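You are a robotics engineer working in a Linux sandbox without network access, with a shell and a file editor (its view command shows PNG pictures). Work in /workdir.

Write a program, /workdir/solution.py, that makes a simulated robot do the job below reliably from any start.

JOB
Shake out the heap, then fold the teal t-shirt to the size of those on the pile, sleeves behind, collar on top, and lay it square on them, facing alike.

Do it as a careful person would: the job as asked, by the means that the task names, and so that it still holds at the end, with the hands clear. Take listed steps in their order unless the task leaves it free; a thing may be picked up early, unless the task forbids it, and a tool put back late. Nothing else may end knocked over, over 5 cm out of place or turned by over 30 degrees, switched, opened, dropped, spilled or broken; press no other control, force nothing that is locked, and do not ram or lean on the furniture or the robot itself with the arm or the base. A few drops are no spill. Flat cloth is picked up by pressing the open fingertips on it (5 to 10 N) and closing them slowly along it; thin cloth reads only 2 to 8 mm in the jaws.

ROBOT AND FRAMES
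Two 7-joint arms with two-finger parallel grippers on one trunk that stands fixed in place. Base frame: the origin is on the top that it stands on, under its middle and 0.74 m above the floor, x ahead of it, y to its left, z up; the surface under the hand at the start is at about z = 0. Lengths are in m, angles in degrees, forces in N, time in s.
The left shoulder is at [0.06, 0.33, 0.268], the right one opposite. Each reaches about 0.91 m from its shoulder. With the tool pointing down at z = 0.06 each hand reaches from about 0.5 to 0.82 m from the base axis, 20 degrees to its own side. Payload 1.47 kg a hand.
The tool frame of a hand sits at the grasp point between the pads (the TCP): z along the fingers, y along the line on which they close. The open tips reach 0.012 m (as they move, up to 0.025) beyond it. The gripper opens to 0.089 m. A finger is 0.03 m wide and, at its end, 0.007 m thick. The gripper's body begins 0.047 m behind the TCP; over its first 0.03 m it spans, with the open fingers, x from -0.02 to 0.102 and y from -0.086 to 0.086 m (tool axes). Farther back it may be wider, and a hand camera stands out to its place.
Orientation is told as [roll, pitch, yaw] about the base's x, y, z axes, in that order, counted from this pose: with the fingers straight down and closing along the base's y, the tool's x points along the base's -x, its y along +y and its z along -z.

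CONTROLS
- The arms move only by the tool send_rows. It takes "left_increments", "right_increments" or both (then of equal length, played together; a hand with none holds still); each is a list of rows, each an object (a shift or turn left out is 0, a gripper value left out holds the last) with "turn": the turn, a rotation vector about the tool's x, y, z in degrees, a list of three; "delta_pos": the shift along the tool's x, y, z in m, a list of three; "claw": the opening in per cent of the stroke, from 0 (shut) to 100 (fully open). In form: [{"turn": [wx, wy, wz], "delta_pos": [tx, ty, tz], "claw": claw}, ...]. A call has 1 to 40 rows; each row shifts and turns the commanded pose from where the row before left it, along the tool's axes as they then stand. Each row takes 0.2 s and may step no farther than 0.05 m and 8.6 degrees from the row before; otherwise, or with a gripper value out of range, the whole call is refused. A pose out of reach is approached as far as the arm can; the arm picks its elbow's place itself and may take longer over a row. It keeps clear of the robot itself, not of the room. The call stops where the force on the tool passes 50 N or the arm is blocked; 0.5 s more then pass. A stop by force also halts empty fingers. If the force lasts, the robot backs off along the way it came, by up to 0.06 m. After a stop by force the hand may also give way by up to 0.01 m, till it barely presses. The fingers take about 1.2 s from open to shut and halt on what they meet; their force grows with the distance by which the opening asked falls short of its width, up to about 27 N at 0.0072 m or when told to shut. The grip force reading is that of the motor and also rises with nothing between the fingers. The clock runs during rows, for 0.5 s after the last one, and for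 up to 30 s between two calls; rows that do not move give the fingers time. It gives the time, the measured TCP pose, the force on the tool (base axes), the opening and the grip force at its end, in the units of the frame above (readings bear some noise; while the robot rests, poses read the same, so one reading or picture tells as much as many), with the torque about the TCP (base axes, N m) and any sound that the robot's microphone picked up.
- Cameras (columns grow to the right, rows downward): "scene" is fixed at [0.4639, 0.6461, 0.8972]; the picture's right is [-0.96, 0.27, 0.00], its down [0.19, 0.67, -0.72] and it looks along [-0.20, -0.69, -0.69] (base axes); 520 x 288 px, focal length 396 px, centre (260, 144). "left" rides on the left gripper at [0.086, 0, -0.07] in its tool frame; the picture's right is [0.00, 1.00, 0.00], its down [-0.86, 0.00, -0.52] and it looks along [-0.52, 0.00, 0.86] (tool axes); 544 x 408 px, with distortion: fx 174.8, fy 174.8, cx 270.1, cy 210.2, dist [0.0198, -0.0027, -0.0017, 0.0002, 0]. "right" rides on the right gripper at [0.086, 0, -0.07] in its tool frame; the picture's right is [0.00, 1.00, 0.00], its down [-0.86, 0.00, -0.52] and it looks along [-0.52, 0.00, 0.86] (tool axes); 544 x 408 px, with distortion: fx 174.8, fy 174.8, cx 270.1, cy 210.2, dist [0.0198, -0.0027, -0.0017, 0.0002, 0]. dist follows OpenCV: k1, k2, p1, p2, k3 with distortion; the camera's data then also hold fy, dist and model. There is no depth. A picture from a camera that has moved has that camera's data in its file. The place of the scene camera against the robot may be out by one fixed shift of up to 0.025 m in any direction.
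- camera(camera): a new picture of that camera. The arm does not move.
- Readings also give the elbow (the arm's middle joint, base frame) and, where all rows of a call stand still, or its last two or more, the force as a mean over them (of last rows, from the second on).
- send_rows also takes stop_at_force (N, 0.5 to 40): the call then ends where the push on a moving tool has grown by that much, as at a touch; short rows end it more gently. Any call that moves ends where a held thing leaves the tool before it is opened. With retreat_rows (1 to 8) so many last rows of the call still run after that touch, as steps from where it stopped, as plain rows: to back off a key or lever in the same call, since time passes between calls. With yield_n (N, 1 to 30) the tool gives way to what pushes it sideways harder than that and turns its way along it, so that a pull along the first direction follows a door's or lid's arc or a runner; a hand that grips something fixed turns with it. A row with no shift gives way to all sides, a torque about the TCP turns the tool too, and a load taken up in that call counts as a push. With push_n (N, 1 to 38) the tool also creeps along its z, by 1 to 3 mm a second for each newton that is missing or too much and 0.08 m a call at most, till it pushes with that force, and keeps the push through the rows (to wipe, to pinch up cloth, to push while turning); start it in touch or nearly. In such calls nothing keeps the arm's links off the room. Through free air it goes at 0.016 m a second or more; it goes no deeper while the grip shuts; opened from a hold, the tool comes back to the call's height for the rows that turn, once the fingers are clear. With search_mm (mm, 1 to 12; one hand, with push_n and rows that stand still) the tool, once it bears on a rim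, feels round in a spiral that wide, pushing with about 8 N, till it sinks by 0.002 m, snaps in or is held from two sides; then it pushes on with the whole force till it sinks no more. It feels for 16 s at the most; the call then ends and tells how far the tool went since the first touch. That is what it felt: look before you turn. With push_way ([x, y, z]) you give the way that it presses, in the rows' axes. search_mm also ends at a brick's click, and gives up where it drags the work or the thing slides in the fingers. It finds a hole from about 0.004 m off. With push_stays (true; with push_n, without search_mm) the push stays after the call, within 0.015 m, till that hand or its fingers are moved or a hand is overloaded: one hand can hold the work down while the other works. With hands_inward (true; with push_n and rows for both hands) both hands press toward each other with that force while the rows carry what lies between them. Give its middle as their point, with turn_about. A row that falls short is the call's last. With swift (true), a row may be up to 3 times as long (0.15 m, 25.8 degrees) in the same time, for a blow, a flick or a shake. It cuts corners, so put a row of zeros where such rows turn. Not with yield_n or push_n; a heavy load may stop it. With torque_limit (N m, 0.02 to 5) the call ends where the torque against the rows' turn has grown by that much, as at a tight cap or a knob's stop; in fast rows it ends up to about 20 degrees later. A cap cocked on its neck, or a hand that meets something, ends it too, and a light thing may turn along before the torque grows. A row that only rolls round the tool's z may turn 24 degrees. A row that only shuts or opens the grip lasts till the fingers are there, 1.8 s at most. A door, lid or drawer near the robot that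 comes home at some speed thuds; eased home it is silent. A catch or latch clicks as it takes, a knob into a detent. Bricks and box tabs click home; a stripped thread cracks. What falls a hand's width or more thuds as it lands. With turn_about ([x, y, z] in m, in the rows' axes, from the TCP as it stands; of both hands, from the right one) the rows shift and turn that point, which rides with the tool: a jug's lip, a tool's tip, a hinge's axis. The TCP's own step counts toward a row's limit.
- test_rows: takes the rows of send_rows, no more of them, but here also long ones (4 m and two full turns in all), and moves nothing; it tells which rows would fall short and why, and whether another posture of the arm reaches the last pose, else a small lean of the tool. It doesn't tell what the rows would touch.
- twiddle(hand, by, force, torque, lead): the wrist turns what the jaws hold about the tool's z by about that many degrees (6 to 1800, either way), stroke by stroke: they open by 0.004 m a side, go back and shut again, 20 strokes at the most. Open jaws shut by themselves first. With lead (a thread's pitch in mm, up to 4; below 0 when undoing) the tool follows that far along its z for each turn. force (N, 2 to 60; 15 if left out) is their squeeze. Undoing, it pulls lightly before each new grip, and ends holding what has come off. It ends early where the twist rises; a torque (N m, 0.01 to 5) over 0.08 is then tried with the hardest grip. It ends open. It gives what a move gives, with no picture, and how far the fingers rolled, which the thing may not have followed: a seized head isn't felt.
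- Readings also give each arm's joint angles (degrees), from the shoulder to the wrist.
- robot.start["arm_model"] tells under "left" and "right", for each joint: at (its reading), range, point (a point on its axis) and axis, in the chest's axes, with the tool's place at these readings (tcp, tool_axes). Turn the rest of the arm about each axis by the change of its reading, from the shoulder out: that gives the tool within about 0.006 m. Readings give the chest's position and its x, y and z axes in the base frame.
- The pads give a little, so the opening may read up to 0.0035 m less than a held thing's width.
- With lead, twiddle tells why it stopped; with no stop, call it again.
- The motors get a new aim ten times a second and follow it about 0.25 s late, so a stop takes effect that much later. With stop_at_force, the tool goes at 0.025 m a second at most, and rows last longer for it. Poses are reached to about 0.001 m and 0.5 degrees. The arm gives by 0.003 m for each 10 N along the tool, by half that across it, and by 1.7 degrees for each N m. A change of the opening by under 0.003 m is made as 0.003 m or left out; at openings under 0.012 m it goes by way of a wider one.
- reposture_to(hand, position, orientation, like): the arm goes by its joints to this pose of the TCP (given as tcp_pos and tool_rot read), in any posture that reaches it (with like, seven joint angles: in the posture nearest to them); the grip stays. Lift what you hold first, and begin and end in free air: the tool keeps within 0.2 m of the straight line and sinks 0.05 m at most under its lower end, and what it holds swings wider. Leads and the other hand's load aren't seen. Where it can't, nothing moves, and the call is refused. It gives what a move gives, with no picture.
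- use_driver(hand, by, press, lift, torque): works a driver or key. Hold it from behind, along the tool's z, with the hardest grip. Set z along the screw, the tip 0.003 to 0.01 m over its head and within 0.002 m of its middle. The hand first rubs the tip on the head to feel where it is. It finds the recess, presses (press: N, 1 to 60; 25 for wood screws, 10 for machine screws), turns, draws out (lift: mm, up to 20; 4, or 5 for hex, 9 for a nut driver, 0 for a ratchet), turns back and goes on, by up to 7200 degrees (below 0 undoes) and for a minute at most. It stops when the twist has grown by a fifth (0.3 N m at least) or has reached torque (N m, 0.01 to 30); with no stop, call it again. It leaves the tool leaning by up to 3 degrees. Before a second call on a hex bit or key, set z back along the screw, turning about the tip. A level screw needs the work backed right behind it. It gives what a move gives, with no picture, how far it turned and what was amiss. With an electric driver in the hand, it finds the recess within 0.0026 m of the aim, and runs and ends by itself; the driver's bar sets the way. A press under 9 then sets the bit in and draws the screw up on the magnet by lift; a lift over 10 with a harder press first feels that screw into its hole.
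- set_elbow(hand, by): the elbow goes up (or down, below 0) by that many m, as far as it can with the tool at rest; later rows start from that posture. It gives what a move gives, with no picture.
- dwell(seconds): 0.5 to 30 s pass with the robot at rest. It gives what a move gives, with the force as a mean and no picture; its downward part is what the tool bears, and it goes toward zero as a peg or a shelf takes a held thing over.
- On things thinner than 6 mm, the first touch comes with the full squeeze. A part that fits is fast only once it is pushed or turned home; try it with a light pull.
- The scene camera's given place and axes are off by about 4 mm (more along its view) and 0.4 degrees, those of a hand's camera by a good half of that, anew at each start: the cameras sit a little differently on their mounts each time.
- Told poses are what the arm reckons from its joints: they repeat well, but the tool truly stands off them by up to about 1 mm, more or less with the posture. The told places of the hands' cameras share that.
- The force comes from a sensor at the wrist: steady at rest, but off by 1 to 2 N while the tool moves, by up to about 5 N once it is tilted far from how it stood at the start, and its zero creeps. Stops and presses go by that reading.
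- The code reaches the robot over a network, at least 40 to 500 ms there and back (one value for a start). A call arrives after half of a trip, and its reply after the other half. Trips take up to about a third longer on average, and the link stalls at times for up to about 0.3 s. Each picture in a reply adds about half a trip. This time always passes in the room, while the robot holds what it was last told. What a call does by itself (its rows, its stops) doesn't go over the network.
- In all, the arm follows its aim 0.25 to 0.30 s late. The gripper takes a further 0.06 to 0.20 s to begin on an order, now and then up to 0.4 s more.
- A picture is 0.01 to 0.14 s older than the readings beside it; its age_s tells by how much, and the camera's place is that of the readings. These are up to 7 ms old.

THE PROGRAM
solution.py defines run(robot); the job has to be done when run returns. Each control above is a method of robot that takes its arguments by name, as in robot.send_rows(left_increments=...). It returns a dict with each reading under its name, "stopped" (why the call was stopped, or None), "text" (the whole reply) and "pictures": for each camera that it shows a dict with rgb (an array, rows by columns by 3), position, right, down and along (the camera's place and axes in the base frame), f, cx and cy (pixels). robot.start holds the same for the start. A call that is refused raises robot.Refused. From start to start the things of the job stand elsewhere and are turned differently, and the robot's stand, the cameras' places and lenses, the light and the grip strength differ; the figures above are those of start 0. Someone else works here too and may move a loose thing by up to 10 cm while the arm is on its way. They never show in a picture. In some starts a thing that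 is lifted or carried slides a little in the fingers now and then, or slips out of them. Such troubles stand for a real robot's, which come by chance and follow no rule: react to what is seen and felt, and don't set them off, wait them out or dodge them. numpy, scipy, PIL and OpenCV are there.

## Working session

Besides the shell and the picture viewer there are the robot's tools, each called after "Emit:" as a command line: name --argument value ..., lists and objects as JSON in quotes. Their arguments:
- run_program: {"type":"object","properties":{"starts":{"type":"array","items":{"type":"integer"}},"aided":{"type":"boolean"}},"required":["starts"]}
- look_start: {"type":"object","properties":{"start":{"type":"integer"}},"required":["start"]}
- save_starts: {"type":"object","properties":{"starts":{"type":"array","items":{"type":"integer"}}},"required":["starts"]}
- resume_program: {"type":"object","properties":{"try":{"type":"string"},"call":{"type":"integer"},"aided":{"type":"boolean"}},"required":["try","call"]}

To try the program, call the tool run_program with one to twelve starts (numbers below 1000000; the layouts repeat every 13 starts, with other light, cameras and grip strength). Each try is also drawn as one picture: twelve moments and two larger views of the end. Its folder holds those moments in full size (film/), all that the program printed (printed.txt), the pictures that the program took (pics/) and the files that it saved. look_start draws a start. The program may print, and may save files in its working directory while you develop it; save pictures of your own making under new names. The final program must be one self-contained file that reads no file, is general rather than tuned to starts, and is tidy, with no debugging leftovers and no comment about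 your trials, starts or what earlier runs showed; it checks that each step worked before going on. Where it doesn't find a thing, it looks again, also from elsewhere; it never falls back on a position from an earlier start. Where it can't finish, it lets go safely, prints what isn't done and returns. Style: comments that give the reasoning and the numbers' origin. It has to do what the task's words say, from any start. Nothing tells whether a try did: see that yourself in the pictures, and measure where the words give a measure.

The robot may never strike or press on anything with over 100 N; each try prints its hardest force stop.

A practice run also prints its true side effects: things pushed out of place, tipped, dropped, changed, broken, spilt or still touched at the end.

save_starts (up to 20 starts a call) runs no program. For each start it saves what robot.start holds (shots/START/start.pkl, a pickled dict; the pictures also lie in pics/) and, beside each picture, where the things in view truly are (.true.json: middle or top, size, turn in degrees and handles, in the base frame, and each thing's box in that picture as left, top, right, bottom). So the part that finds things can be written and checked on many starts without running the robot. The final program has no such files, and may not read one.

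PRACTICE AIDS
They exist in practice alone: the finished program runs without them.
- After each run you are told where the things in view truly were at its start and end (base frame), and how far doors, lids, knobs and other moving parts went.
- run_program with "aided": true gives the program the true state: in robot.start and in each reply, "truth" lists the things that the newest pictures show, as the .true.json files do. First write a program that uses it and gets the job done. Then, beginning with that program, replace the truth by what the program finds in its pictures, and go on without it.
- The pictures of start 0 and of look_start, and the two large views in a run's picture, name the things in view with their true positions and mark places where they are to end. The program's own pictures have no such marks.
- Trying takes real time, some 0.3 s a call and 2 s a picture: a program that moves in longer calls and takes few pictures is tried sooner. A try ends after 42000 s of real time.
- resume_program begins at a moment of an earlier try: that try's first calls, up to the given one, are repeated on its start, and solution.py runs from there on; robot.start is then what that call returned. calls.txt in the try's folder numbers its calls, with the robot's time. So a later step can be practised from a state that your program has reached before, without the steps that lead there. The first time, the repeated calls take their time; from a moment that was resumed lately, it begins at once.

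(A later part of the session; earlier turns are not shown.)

View /workdir/dev/m.png

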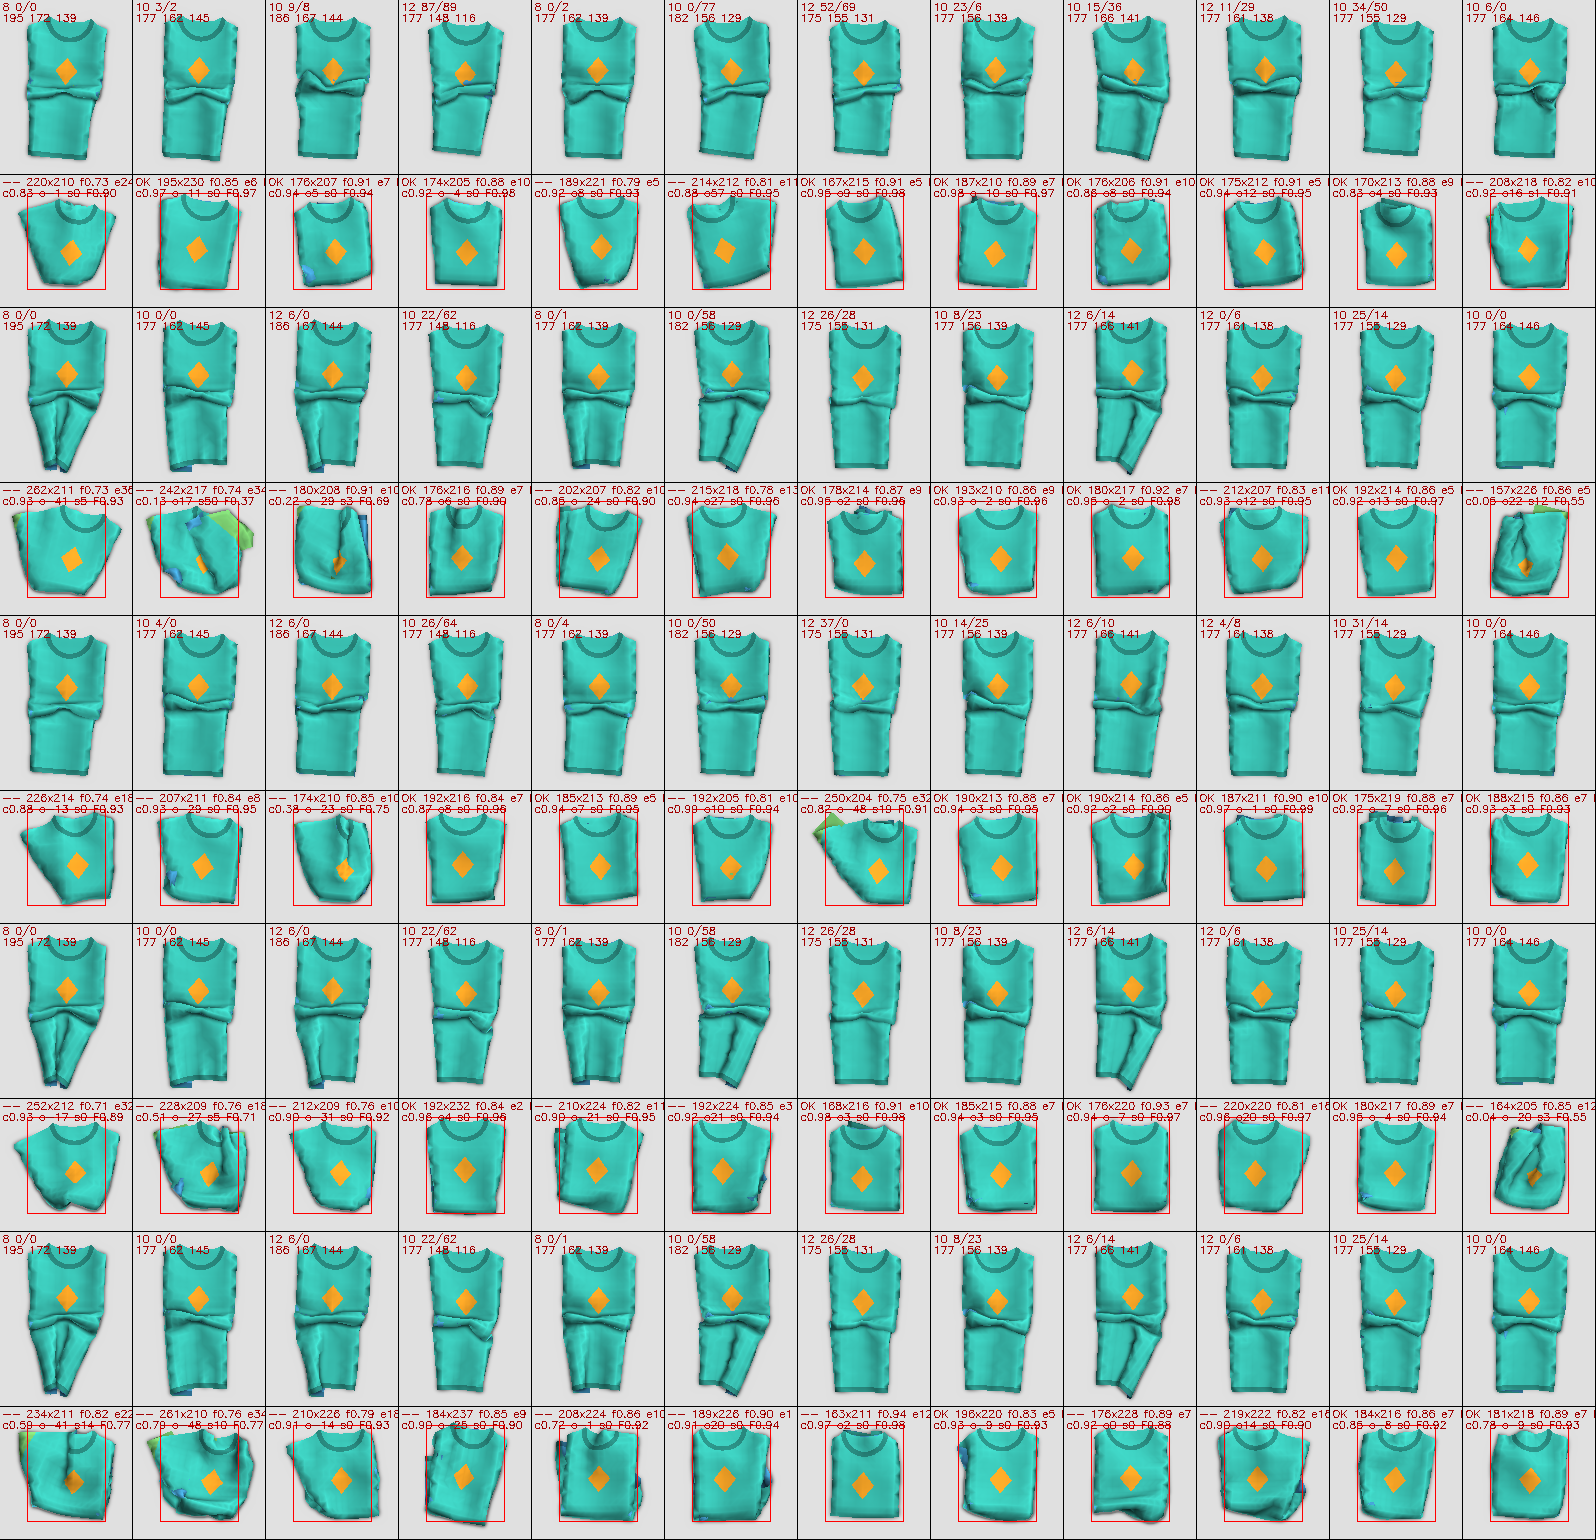

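```bash
cd /workdir; ls; ls dev dev/src sim; wc dev/src/*
```

```text
__pycache__
dev
pics
runs
shots
sim
solution.py
start0
dev:
all.sh
big.py
build.sh
common.py
crop.py
dbg.py
diag.pkl
e1.py
e2.py
e3.py
e4.py
e5.py
e6.py
e7.py
ed.py
fake.py
fake2.py
flap.py
flap2.py
harness.py
lib0.py
m.png
m0.png
m1.png
m2.png
m_left.png
m_right.png
m_scene.png
mkh.py
mont.py
mt.py
o0.png
o1.png
o1.py
odd.py
old
ph.py
piles.pkl
pin.py
rooms.pkl
seq.py
sm.py
src
st.py
start9.py
t1.py
t10.py
t11.py
t12.py
t13.py
t14.py
t15.py
t16.py
t17.py
t18.py
t19.py
t2.py
t20.py
t21.py
t22.py
t23.py
t24.py
t25.py
t3.py
t4.py
t5.py
t6.py
t7.py
t8.py
t9.py
tf.py
tf2.py
tr.py
var1.py
vcat.py
viz.py
vs.py
why.py

dev/src:
a_geometry.py
b_pictures.py
c_body.py
d_sight.py
e_steps.py
f_shirt.py
g_pile.py
h_worker.py
i_job.py

sim:
c1.py
c10.py
c2.py
c3.py
c4.py
c5.py
c6.py
c7.py
c8.py
c9.py
cloth.py
d1.py
d2.py
d3.py
d4.py
hands.py
jit.py
ops.py
phys.py
strips.pkl
strips2.pkl
strips3.pkl
strips4.pkl
strips5.pkl
tj.py
   258   1709  12439 dev/src/a_geometry.py
    92    637   4524 dev/src/b_pictures.py
   426   2723  23039 dev/src/c_body.py
   135    846   7158 dev/src/d_sight.py
    89    642   4372 dev/src/e_steps.py
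   245   1720  13578 dev/src/f_shirt.py
    79    513   4046 dev/src/g_pile.py
   205   1161  10456 dev/src/h_worker.py
   396   2631  22845 dev/src/i_job.py
  1925  12582 102457 total
```

```bash
cd /workdir/dev; cat src/a_geometry.py src/b_pictures.py
```

```text
from collections import namedtuple
from contextlib import suppress
from functools import partial

import numpy as np
import cv2
from scipy import ndimage
from scipy.spatial.transform import Rotation

HANDS = ("left", "right")
OTHER = {"left": "right", "right": "left"}
TOOL_DOWN = np.diag([-1.0, 1.0, -1.0])   # tool axes at roll = pitch = yaw = 0
STROKE = 0.089                           # the gripper's full opening
READY = 0.04                             # the opening at which an empty hand is kept
TIP = 0.025                              # from the TCP to the tips of the shut fingers


class Failure(Exception):
    """A step that did not work; the text says which."""


class Missed(Failure):
    """A pinch that caught no cloth, and so has left the shirt as it was."""


def unit(v):
    v = np.asarray(v, float)
    return v / max(np.linalg.norm(v), 1e-12)


def heading(v):
    """Direction of a horizontal vector in degrees."""
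    return float(np.degrees(np.arctan2(v[1], v[0])))


def direction(degrees):
    return np.array([np.cos(np.radians(degrees)), np.sin(np.radians(degrees))])


def above(xy, z):
    return np.array([xy[0], xy[1], z])


def across(v):
    """A horizontal vector turned a quarter turn to the left."""
    return np.array([-v[1], v[0]])


def mirrored(vectors, line):
    """Horizontal vectors mirrored in the line along a unit vector."""
    return 2 * np.multiply.outer(vectors @ line, line) - vectors


def wrap(degrees):
    return (degrees + 180.0) % 360.0 - 180.0


def pose(xy, z, yaw=0.0, lean=(0.0, 0.0)):
    """A hand's pose as six numbers that can be blended linearly.

    The place is that of the fingertips, from which held cloth hangs. yaw turns the tool about
    its own axis (0: the fingers close along y and the camera is on the -x side); lean then
    swings the fingers from straight down toward that horizontal direction, by its length in
    degrees."""
    return np.array([xy[0], xy[1], z, yaw, lean[0], lean[1]], float)


def pose_axes(poses):
    """Rotation matrices of an array of poses."""
    p = np.asarray(poses, float).reshape(-1, 6)
    zero = np.zeros(len(p))
    swing = Rotation.from_rotvec(np.stack([p[:, 5], -p[:, 4], zero], 1), degrees=True)
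    twist = Rotation.from_rotvec(np.stack([zero, zero, p[:, 3]], 1), degrees=True)
    return ((swing * twist).as_matrix() @ TOOL_DOWN).reshape(np.shape(poses)[:-1] + (3, 3))


def pose_from(places, axes, near_yaw=0.0):
    """The poses that have these fingertip places and rotation matrices."""
    z = axes[..., 2]
    level = np.linalg.norm(z[..., :2], axis=-1, keepdims=True)
    poses = np.concatenate([places, 0 * level, z[..., :2] / (level + 1e-12)
                            * np.degrees(np.arctan2(level, -z[..., 2:]))], -1)
    twist = pose_axes(poses).swapaxes(-1, -2) @ axes
    yaw = np.degrees(np.arctan2(twist[..., 0, 1], twist[..., 0, 0]))
    poses[..., 3] = near_yaw + wrap(yaw - near_yaw)
    return poses


def cross(a, b):
    """np.cross over the last axis, without its overhead."""
    return a[..., [1, 2, 0]] * b[..., [2, 0, 1]] - a[..., [2, 0, 1]] * b[..., [1, 2, 0]]


def from_segment(points, a, b):
    """Distances of points from the segment between a and b."""
    a, b = np.asarray(a, points.dtype), np.asarray(b, points.dtype)
    rel, along = points - a, b - a
    rel = rel - np.clip(rel @ along / (along @ along), 0, 1)[..., None] * along
    return np.sqrt(np.einsum("...i,...i", rel, rel))


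def crossing(starts, ends):
    """The point nearest to the lines through starts and ends."""
    flats = [np.eye(len(a)) - np.outer(unit(b - a), unit(b - a)) for a, b in zip(starts, ends)]
    return np.linalg.pinv(sum(flats)) @ sum(flat @ a for flat, a in zip(flats, starts))


class Arm:
    """Kinematics of one arm, from robot.start["arm_model"], for many postures at once."""

    # Balls that cover the hand with its fingers READY (x, y, z in the tool frame, and radius):
    # flange with plug, body, linkage, camera with its stalk, the box opposite, and the fingers.
    HAND_BALLS = np.array([[0, 0.02, -0.160, 0.044], [0, -0.02, -0.160, 0.044],
                           [0, 0.02, -0.105, 0.038], [0, -0.02, -0.105, 0.038],
                           [0, 0.036, -0.055, 0.030], [0, -0.036, -0.055, 0.030],
                           [0.086, 0, -0.078, 0.024], [0.055, 0, -0.105, 0.018],
                           [-0.038, 0, -0.085, 0.026], [-0.038, 0, -0.115, 0.026],
                           [0, 0, 0, 0.020]])
    # Radii for shoulder (3), upper arm (2), elbow (2), forearm (4), wrist (3) and last motor (2).
    LINK_RADII = np.array([0.06, 0.055, 0.055, 0.058, 0.058, 0.062, 0.055, 0.052, 0.05, 0.05, 0.045,
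                           0.045, 0.045, 0.048, 0.045, 0.045])
    RADII = np.concatenate([LINK_RADII, HAND_BALLS[:, 3]]).astype(np.float32)
    # The robot keeps its arms farther from each other than their shells need, most at the shoulders.
    WIDE_RADII = RADII + np.repeat(np.float32([0.02, 0.008, 0]), [5, 8, 14])
    WRIST = len(LINK_RADII) - 3      # the balls from this one on move with the hand
    # Postures with the hand about 0.2 m over the table, 0.27, 0.35 and 0.45 m ahead of the base.
    RESTS = np.radians([[0, -40, 0, 158, 0, 62, 0], [0, -20, 0, 145, 0, 55, 0], [0, 0, 0, 120, 0, 60, 0]])

    def __init__(self, model, chest):
        self.at = np.radians(model["at"])
        self.limits = np.radians(model["range"])
        self.points = np.array(model["point"]) + chest
        self.axes = np.array([unit(a) for a in model["axis"]])
        self.tool = Rotation.from_matrix(np.array(model["tool_axes"]).T).as_matrix()
        self.tip = np.array(model["tcp"]) + chest + TIP * self.tool[:, 2]
        self.skew = np.array([np.cross(np.eye(3), a) for a in self.axes])
        self.skew2 = self.skew @ self.skew
        self.base = self.points[0, :2]

    def forward(self, q):
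        """Fingertips, tool axes, joint points and joint axes for postures q (n by 7, radians)."""
        turn = (q - self.at)[:, :, None, None]
        spin = np.eye(3) + np.sin(turn) * self.skew + (1 - np.cos(turn)) * self.skew2
        links = np.empty_like(spin)
        links[:, 0] = spin[:, 0]
        for i in range(1, 7):
            links[:, i] = links[:, i - 1] @ spin[:, i]
        steps = np.diff(np.vstack([self.points, self.tip]), axis=0)
        chain = self.points[0] + np.cumsum((links @ steps[:, :, None])[..., 0], axis=1)
        points = np.concatenate([np.broadcast_to(self.points[0], (len(q), 1, 3)), chain[:, :6]], 1)
        return chain[:, 6], links[:, 6] @ self.tool, points, (links @ self.axes[:, :, None])[..., 0]

    def correction(self, q, places, axes, free=1):
        """The smallest step of the free joints toward fingertip places and tool axes, by damped
        least squares, and the Jacobians it rests on."""
        tip, tool, points, joint_axes = self.forward(q)
        twist = 0.5 * cross(tool.swapaxes(1, 2), axes.swapaxes(1, 2)).sum(1)
        error = np.concatenate([places - tip, twist], 1)
        jac = np.concatenate([cross(joint_axes, tip[:, None] - points), joint_axes], 2).swapaxes(1, 2) * free
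        gram = jac @ jac.swapaxes(1, 2)
        step = jac.swapaxes(1, 2) @ np.linalg.solve(gram + 1e-4 * np.eye(6), error[..., None])
        return np.clip(step[..., 0], -0.5, 0.5), jac

    def follow(self, q, paths):
        """Postures along paths (n by steps by 6) from postures q, and how nimble each is.

        The robot's controller takes the smallest joint step for each row, so the same is done
        here. Nimbleness is about 0.1 in an easy posture and 0 in a singular one."""
        goals = pose_axes(paths)
        q = np.array(np.broadcast_to(q, (len(paths), 7)))
        postures, nimble = np.empty(paths.shape[:2] + (7,)), np.empty(paths.shape[:2])
        for k in range(paths.shape[1]):
            for _ in range(2):
                step, jac = self.correction(q, paths[:, k, :3], goals[:, k])
                q = q + step
            postures[:, k] = q
            nimble[:, k] = np.sqrt(np.abs(np.linalg.det(jac @ jac.swapaxes(1, 2))))
        return postures, nimble

    def reach(self, goals, rolls):
        """Postures for the poses goals with the third joint at rolls (radians).

        They are led there from an easy posture that faces the goal, so elbow and wrist bend the
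        usual way."""
        axes = pose_axes(goals)
        out = (goals[:, :3] - 0.15 * axes[:, :, 2])[:, :2] - self.base
        q = np.tile(self.RESTS[1], (len(goals), 1))
        q[:, 0] = self.axes[0, 2] * np.arctan2(out[:, 1], out[:, 0])
        tip, tool, _, _ = self.forward(q)
        starts = pose_from(tip, tool, goals[:, 3])
        q[:, 6] = np.sign(self.axes[6] @ self.tool[:, 2]) * np.radians(starts[:, 3] - goals[:, 3])
        starts[:, 3] = goals[:, 3]
        for share in (0.2, 0.4, 0.6, 0.8, 1, 1):
            between = starts + share * (goals - starts)
            q[:, [0, 2]] += (share * rolls - q[:, 2])[:, None] * [-1, 1]
            for _ in range(2):
                q = q + self.correction(q, between[:, :3], pose_axes(between), np.arange(7) != 2)[0]
        return np.radians(wrap(np.degrees(q)))

    def balls(self, q):
        """Centres of the balls (radii: RADII) that cover the arm in postures q (... by 7)."""
        tip, tool, p, axes = self.forward(np.reshape(q, (-1, 7)))
        tcp = tip - TIP * tool[:, :, 2]
        # The forearm lies on the fifth joint's axis, which passes beside the elbow.
        root = p[:, 4] + axes[:, 4] * ((p[:, 3] - p[:, 4]) * axes[:, 4]).sum(1, keepdims=True)
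        upper, fore = p[:, 2] - p[:, 1], p[:, 4] - root
        # The housings of shoulder, elbow and wrist bulge along their joints' axes, to mirrored
        # sides on the two arms (whose first axes point up and down).
        side = axes * self.axes[0, 2]
        links = [p[:, 1], p[:, 1] + 0.06 * side[:, 1], p[:, 1] + 0.28 * upper + 0.05 * side[:, 1],
                 p[:, 1] + 0.5 * upper, p[:, 1] + 0.78 * upper - 0.02 * side[:, 3],
                 p[:, 3], p[:, 3] - 0.055 * side[:, 3]]
        links += [root + fore * t for t in (0.12, 0.35, 0.56, 0.78)]
        links += [root + 0.76 * fore - 0.055 * side[:, 5], p[:, 4] - 0.062 * side[:, 5], p[:, 4]]
        links += [tcp - tool[:, :, 2] * back for back in (0.255, 0.20)]
        hand = tcp[:, None] + self.HAND_BALLS[:, :3] @ tool.swapaxes(1, 2)
        balls = np.concatenate([np.stack(links, 1), hand], 1).astype(np.float32)
        return balls.reshape(np.shape(q)[:-1] + (-1, 3))


class Room:
    """The table and what limits the arms around it.

    Table coordinates are (depth, run): the distance from the back edge and from the left end.
    The sizes were measured in the cameras' pictures; where the table stands is found anew."""

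    LENGTH, DEPTH = 1.19, 0.60
    SHELF_DEPTH, SHELF_HEIGHT = 0.30, 0.64      # with 0.05 m to spare at its edge
    # The post between the arms (ends and radius): its foot, its bracket, and the rod that
    # leans backward.
    POST = [([0, 0, 0], [0, 0, 0.05], 0.052), ([0.04, 0, 0.12], [-0.04, 0, 0.12], 0.04),
            ([-0.004, 0, 0.12], [-0.2, 0, 0.9], 0.025)]

    def __init__(self, corner, angle):
        self.corner = np.asarray(corner, float)      # back left corner
        self.angle = angle
        self.ahead = direction(angle)                # toward the wall
        self.left = across(self.ahead)
        self.pile = None

    def place(self, depth, run):
        return self.corner - depth * self.ahead - run * self.left

    def depth(self, points):
        return (self.corner - np.asarray(points)[..., :2]) @ self.ahead

    def run(self, points):
        return (self.corner - np.asarray(points)[..., :2]) @ self.left

    def clearance(self, balls, radii):
        """Distances of balls from the nearest of walls, shelf, post and pile."""
        depth, z = self.depth(balls), balls[..., 2]
        # The shelf's brackets slope down to 0.04 m below it at the wall.
        out, below = depth - self.SHELF_DEPTH, self.SHELF_HEIGHT - z - np.maximum(0.04 - 0.27 * depth, 0)
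        shelf = np.where((out > 0) & (below > 0), np.hypot(out, below), np.maximum(out, below))
        post = [from_segment(balls, a, b) - radius for a, b, radius in self.POST]
        pile = [self.pile.distance(balls)] if self.pile else []
        return np.minimum.reduce([depth, self.LENGTH + 0.01 - self.run(balls), shelf] + post + pile) - radii


# ---------------------------------------------------------------- pictures

def project(picture, points):
    """Pixel columns and rows of points (base frame), and which of them lie in the picture."""
    rel = (points - picture["position"]).astype(np.float32)
    axes = np.array([picture["right"], picture["down"], picture["along"]], np.float32)
    x, y, z = np.moveaxis(rel @ axes.T, -1, 0)
    ahead = z > 0.02
    x, y = x / np.maximum(z, 0.02), y / np.maximum(z, 0.02)
    # Far outside the picture the distortion polynomial would fold back, so r2 is capped.
    r2 = np.minimum(x * x + y * y, 5)
    if picture.get("dist") is not None:
        k1, k2, p1, p2, k3 = (float(k) for k in picture["dist"])
        scale = 1 + r2 * (k1 + r2 * (k2 + r2 * k3))
        x, y = (x * scale + 2 * p1 * x * y + p2 * (r2 + 2 * x * x),
                y * scale + 2 * p2 * x * y + p1 * (r2 + 2 * y * y))
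    u = picture["f"] * x + picture["cx"]
    v = picture.get("fy", picture["f"]) * y + picture["cy"]
    rows, cols = picture["rgb"].shape[:2]
    return u, v, ahead & (u >= 0) & (u <= cols - 1) & (v >= 0) & (v <= rows - 1)


def own_gripper(picture, wide_open=False):
    """The pixels of a hand camera's picture that its own gripper covers, generously."""
    mask = np.zeros(picture["rgb"].shape[:2], np.uint8)
    # Outline of the right half, in focal lengths from the picture's centre.
    fingers = ([[0, 0.66], [0.44, 0.66], [0.32, 0.38], [0.36, 0.11], [0.56, 0.11], [0.84, 0.50]] if wide_open
               else [[0, 0.04], [0.31, 0.04], [0.62, 0.50]])
    half = np.array(fingers + [[1.7, 1.0], [1.7, 1.5], [0, 1.5]])
    for side in (1, -1):
        outline = half * [side, 1] * picture["f"] + [picture["cx"], picture["cy"]]
        cv2.fillPoly(mask, [outline.astype(np.int32)], 1)
    return mask > 0


def sample(picture, image, points, hidden=None):
    """The values of image (same size as the picture) at points, and where they are valid."""
    u, v, seen = project(picture, points)
    u, v = u.astype(np.float32), v.astype(np.float32)
    if hidden is not None:
        seen &= cv2.remap(hidden.astype(np.uint8), u, v, cv2.INTER_NEAREST) == 0
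    return cv2.remap(image, u, v, cv2.INTER_LINEAR), seen


def find_room(pictures):
    """The table's place from hand cameras' pictures: the dark joint between top and wall gives
    its back edge, and the steps in brightness at its two ends give the rest."""
    views = []
    for p in pictures:
        grey = cv2.GaussianBlur(p["rgb"].astype(np.float32).mean(2), (0, 0), 1.0)
        views.append((p, np.log(grey + 5), own_gripper(p, True) | (saturation(p["rgb"]) > 0.3)))

    def levels(angle, aheads, lefts):
        a, b = np.meshgrid(aheads, lefts, indexing="ij")
        xy = a[..., None] * direction(angle) + b[..., None] * across(direction(angle))
        points = np.dstack([xy, np.zeros_like(a)])
        return [sample(p, grey, points, hidden) for p, grey, hidden in views]

    def joint(angle, aheads):
        total, count = 0, 0
        for grey, seen in levels(angle, aheads, np.arange(-0.9, 0.9, 0.02)):
            ridge = np.minimum(grey[:-10], grey[10:]) - grey[5:-5]
            ok = seen[:-10] & seen[10:] & seen[5:-5]
            total, count = total + (np.clip(ridge, 0, 0.3) * ok).sum(1), count + ok.sum(1)
        score = total / (count + 10)
        return score.max(), angle, aheads[5 + score.argmax()]

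    aheads = np.arange(0.3, 0.8, 0.004)
    _, angle, _ = max(joint(a, aheads) for a in np.arange(-25, 25.1, 1.5))
    strength, angle, back = max(joint(a, aheads) for a in angle + np.arange(-1, 1.01, 0.25))
    if strength < 0.03:
        raise Failure("the table's back edge was not found")

    lefts = np.arange(-1.3, 1.3, 0.005)
    steps = np.zeros(len(lefts))
    for grey, seen in levels(angle, back - np.arange(0.02, 0.32, 0.01), lefts):
        ok = seen[:, 4:] & seen[:, :-4]
        step = (np.minimum(np.abs(grey[:, 4:] - grey[:, :-4]), 0.15) * ok).sum(0) / (ok.sum(0) + 5)
        steps[2:-2] = np.maximum(steps[2:-2], step)
    span = int(round(Room.LENGTH / 0.005))
    both = ndimage.gaussian_filter1d(steps[span:] + steps[:-span], 1.5)
    # Both arms stand on the table, 0.33 m to either side.
    both[(lefts[span:] < 0.3) | (lefts[:-span] > -0.3)] = 0
    end = lefts[span + both.argmax()]
    return Room(back * direction(angle) + end * across(direction(angle)), angle)


def saturation(rgb):
    rgb = cv2.blur(rgb, (3, 3)).astype(np.float32)
    return (rgb.max(2) - rgb.min(2)) / (rgb.max(2) + 10)
```

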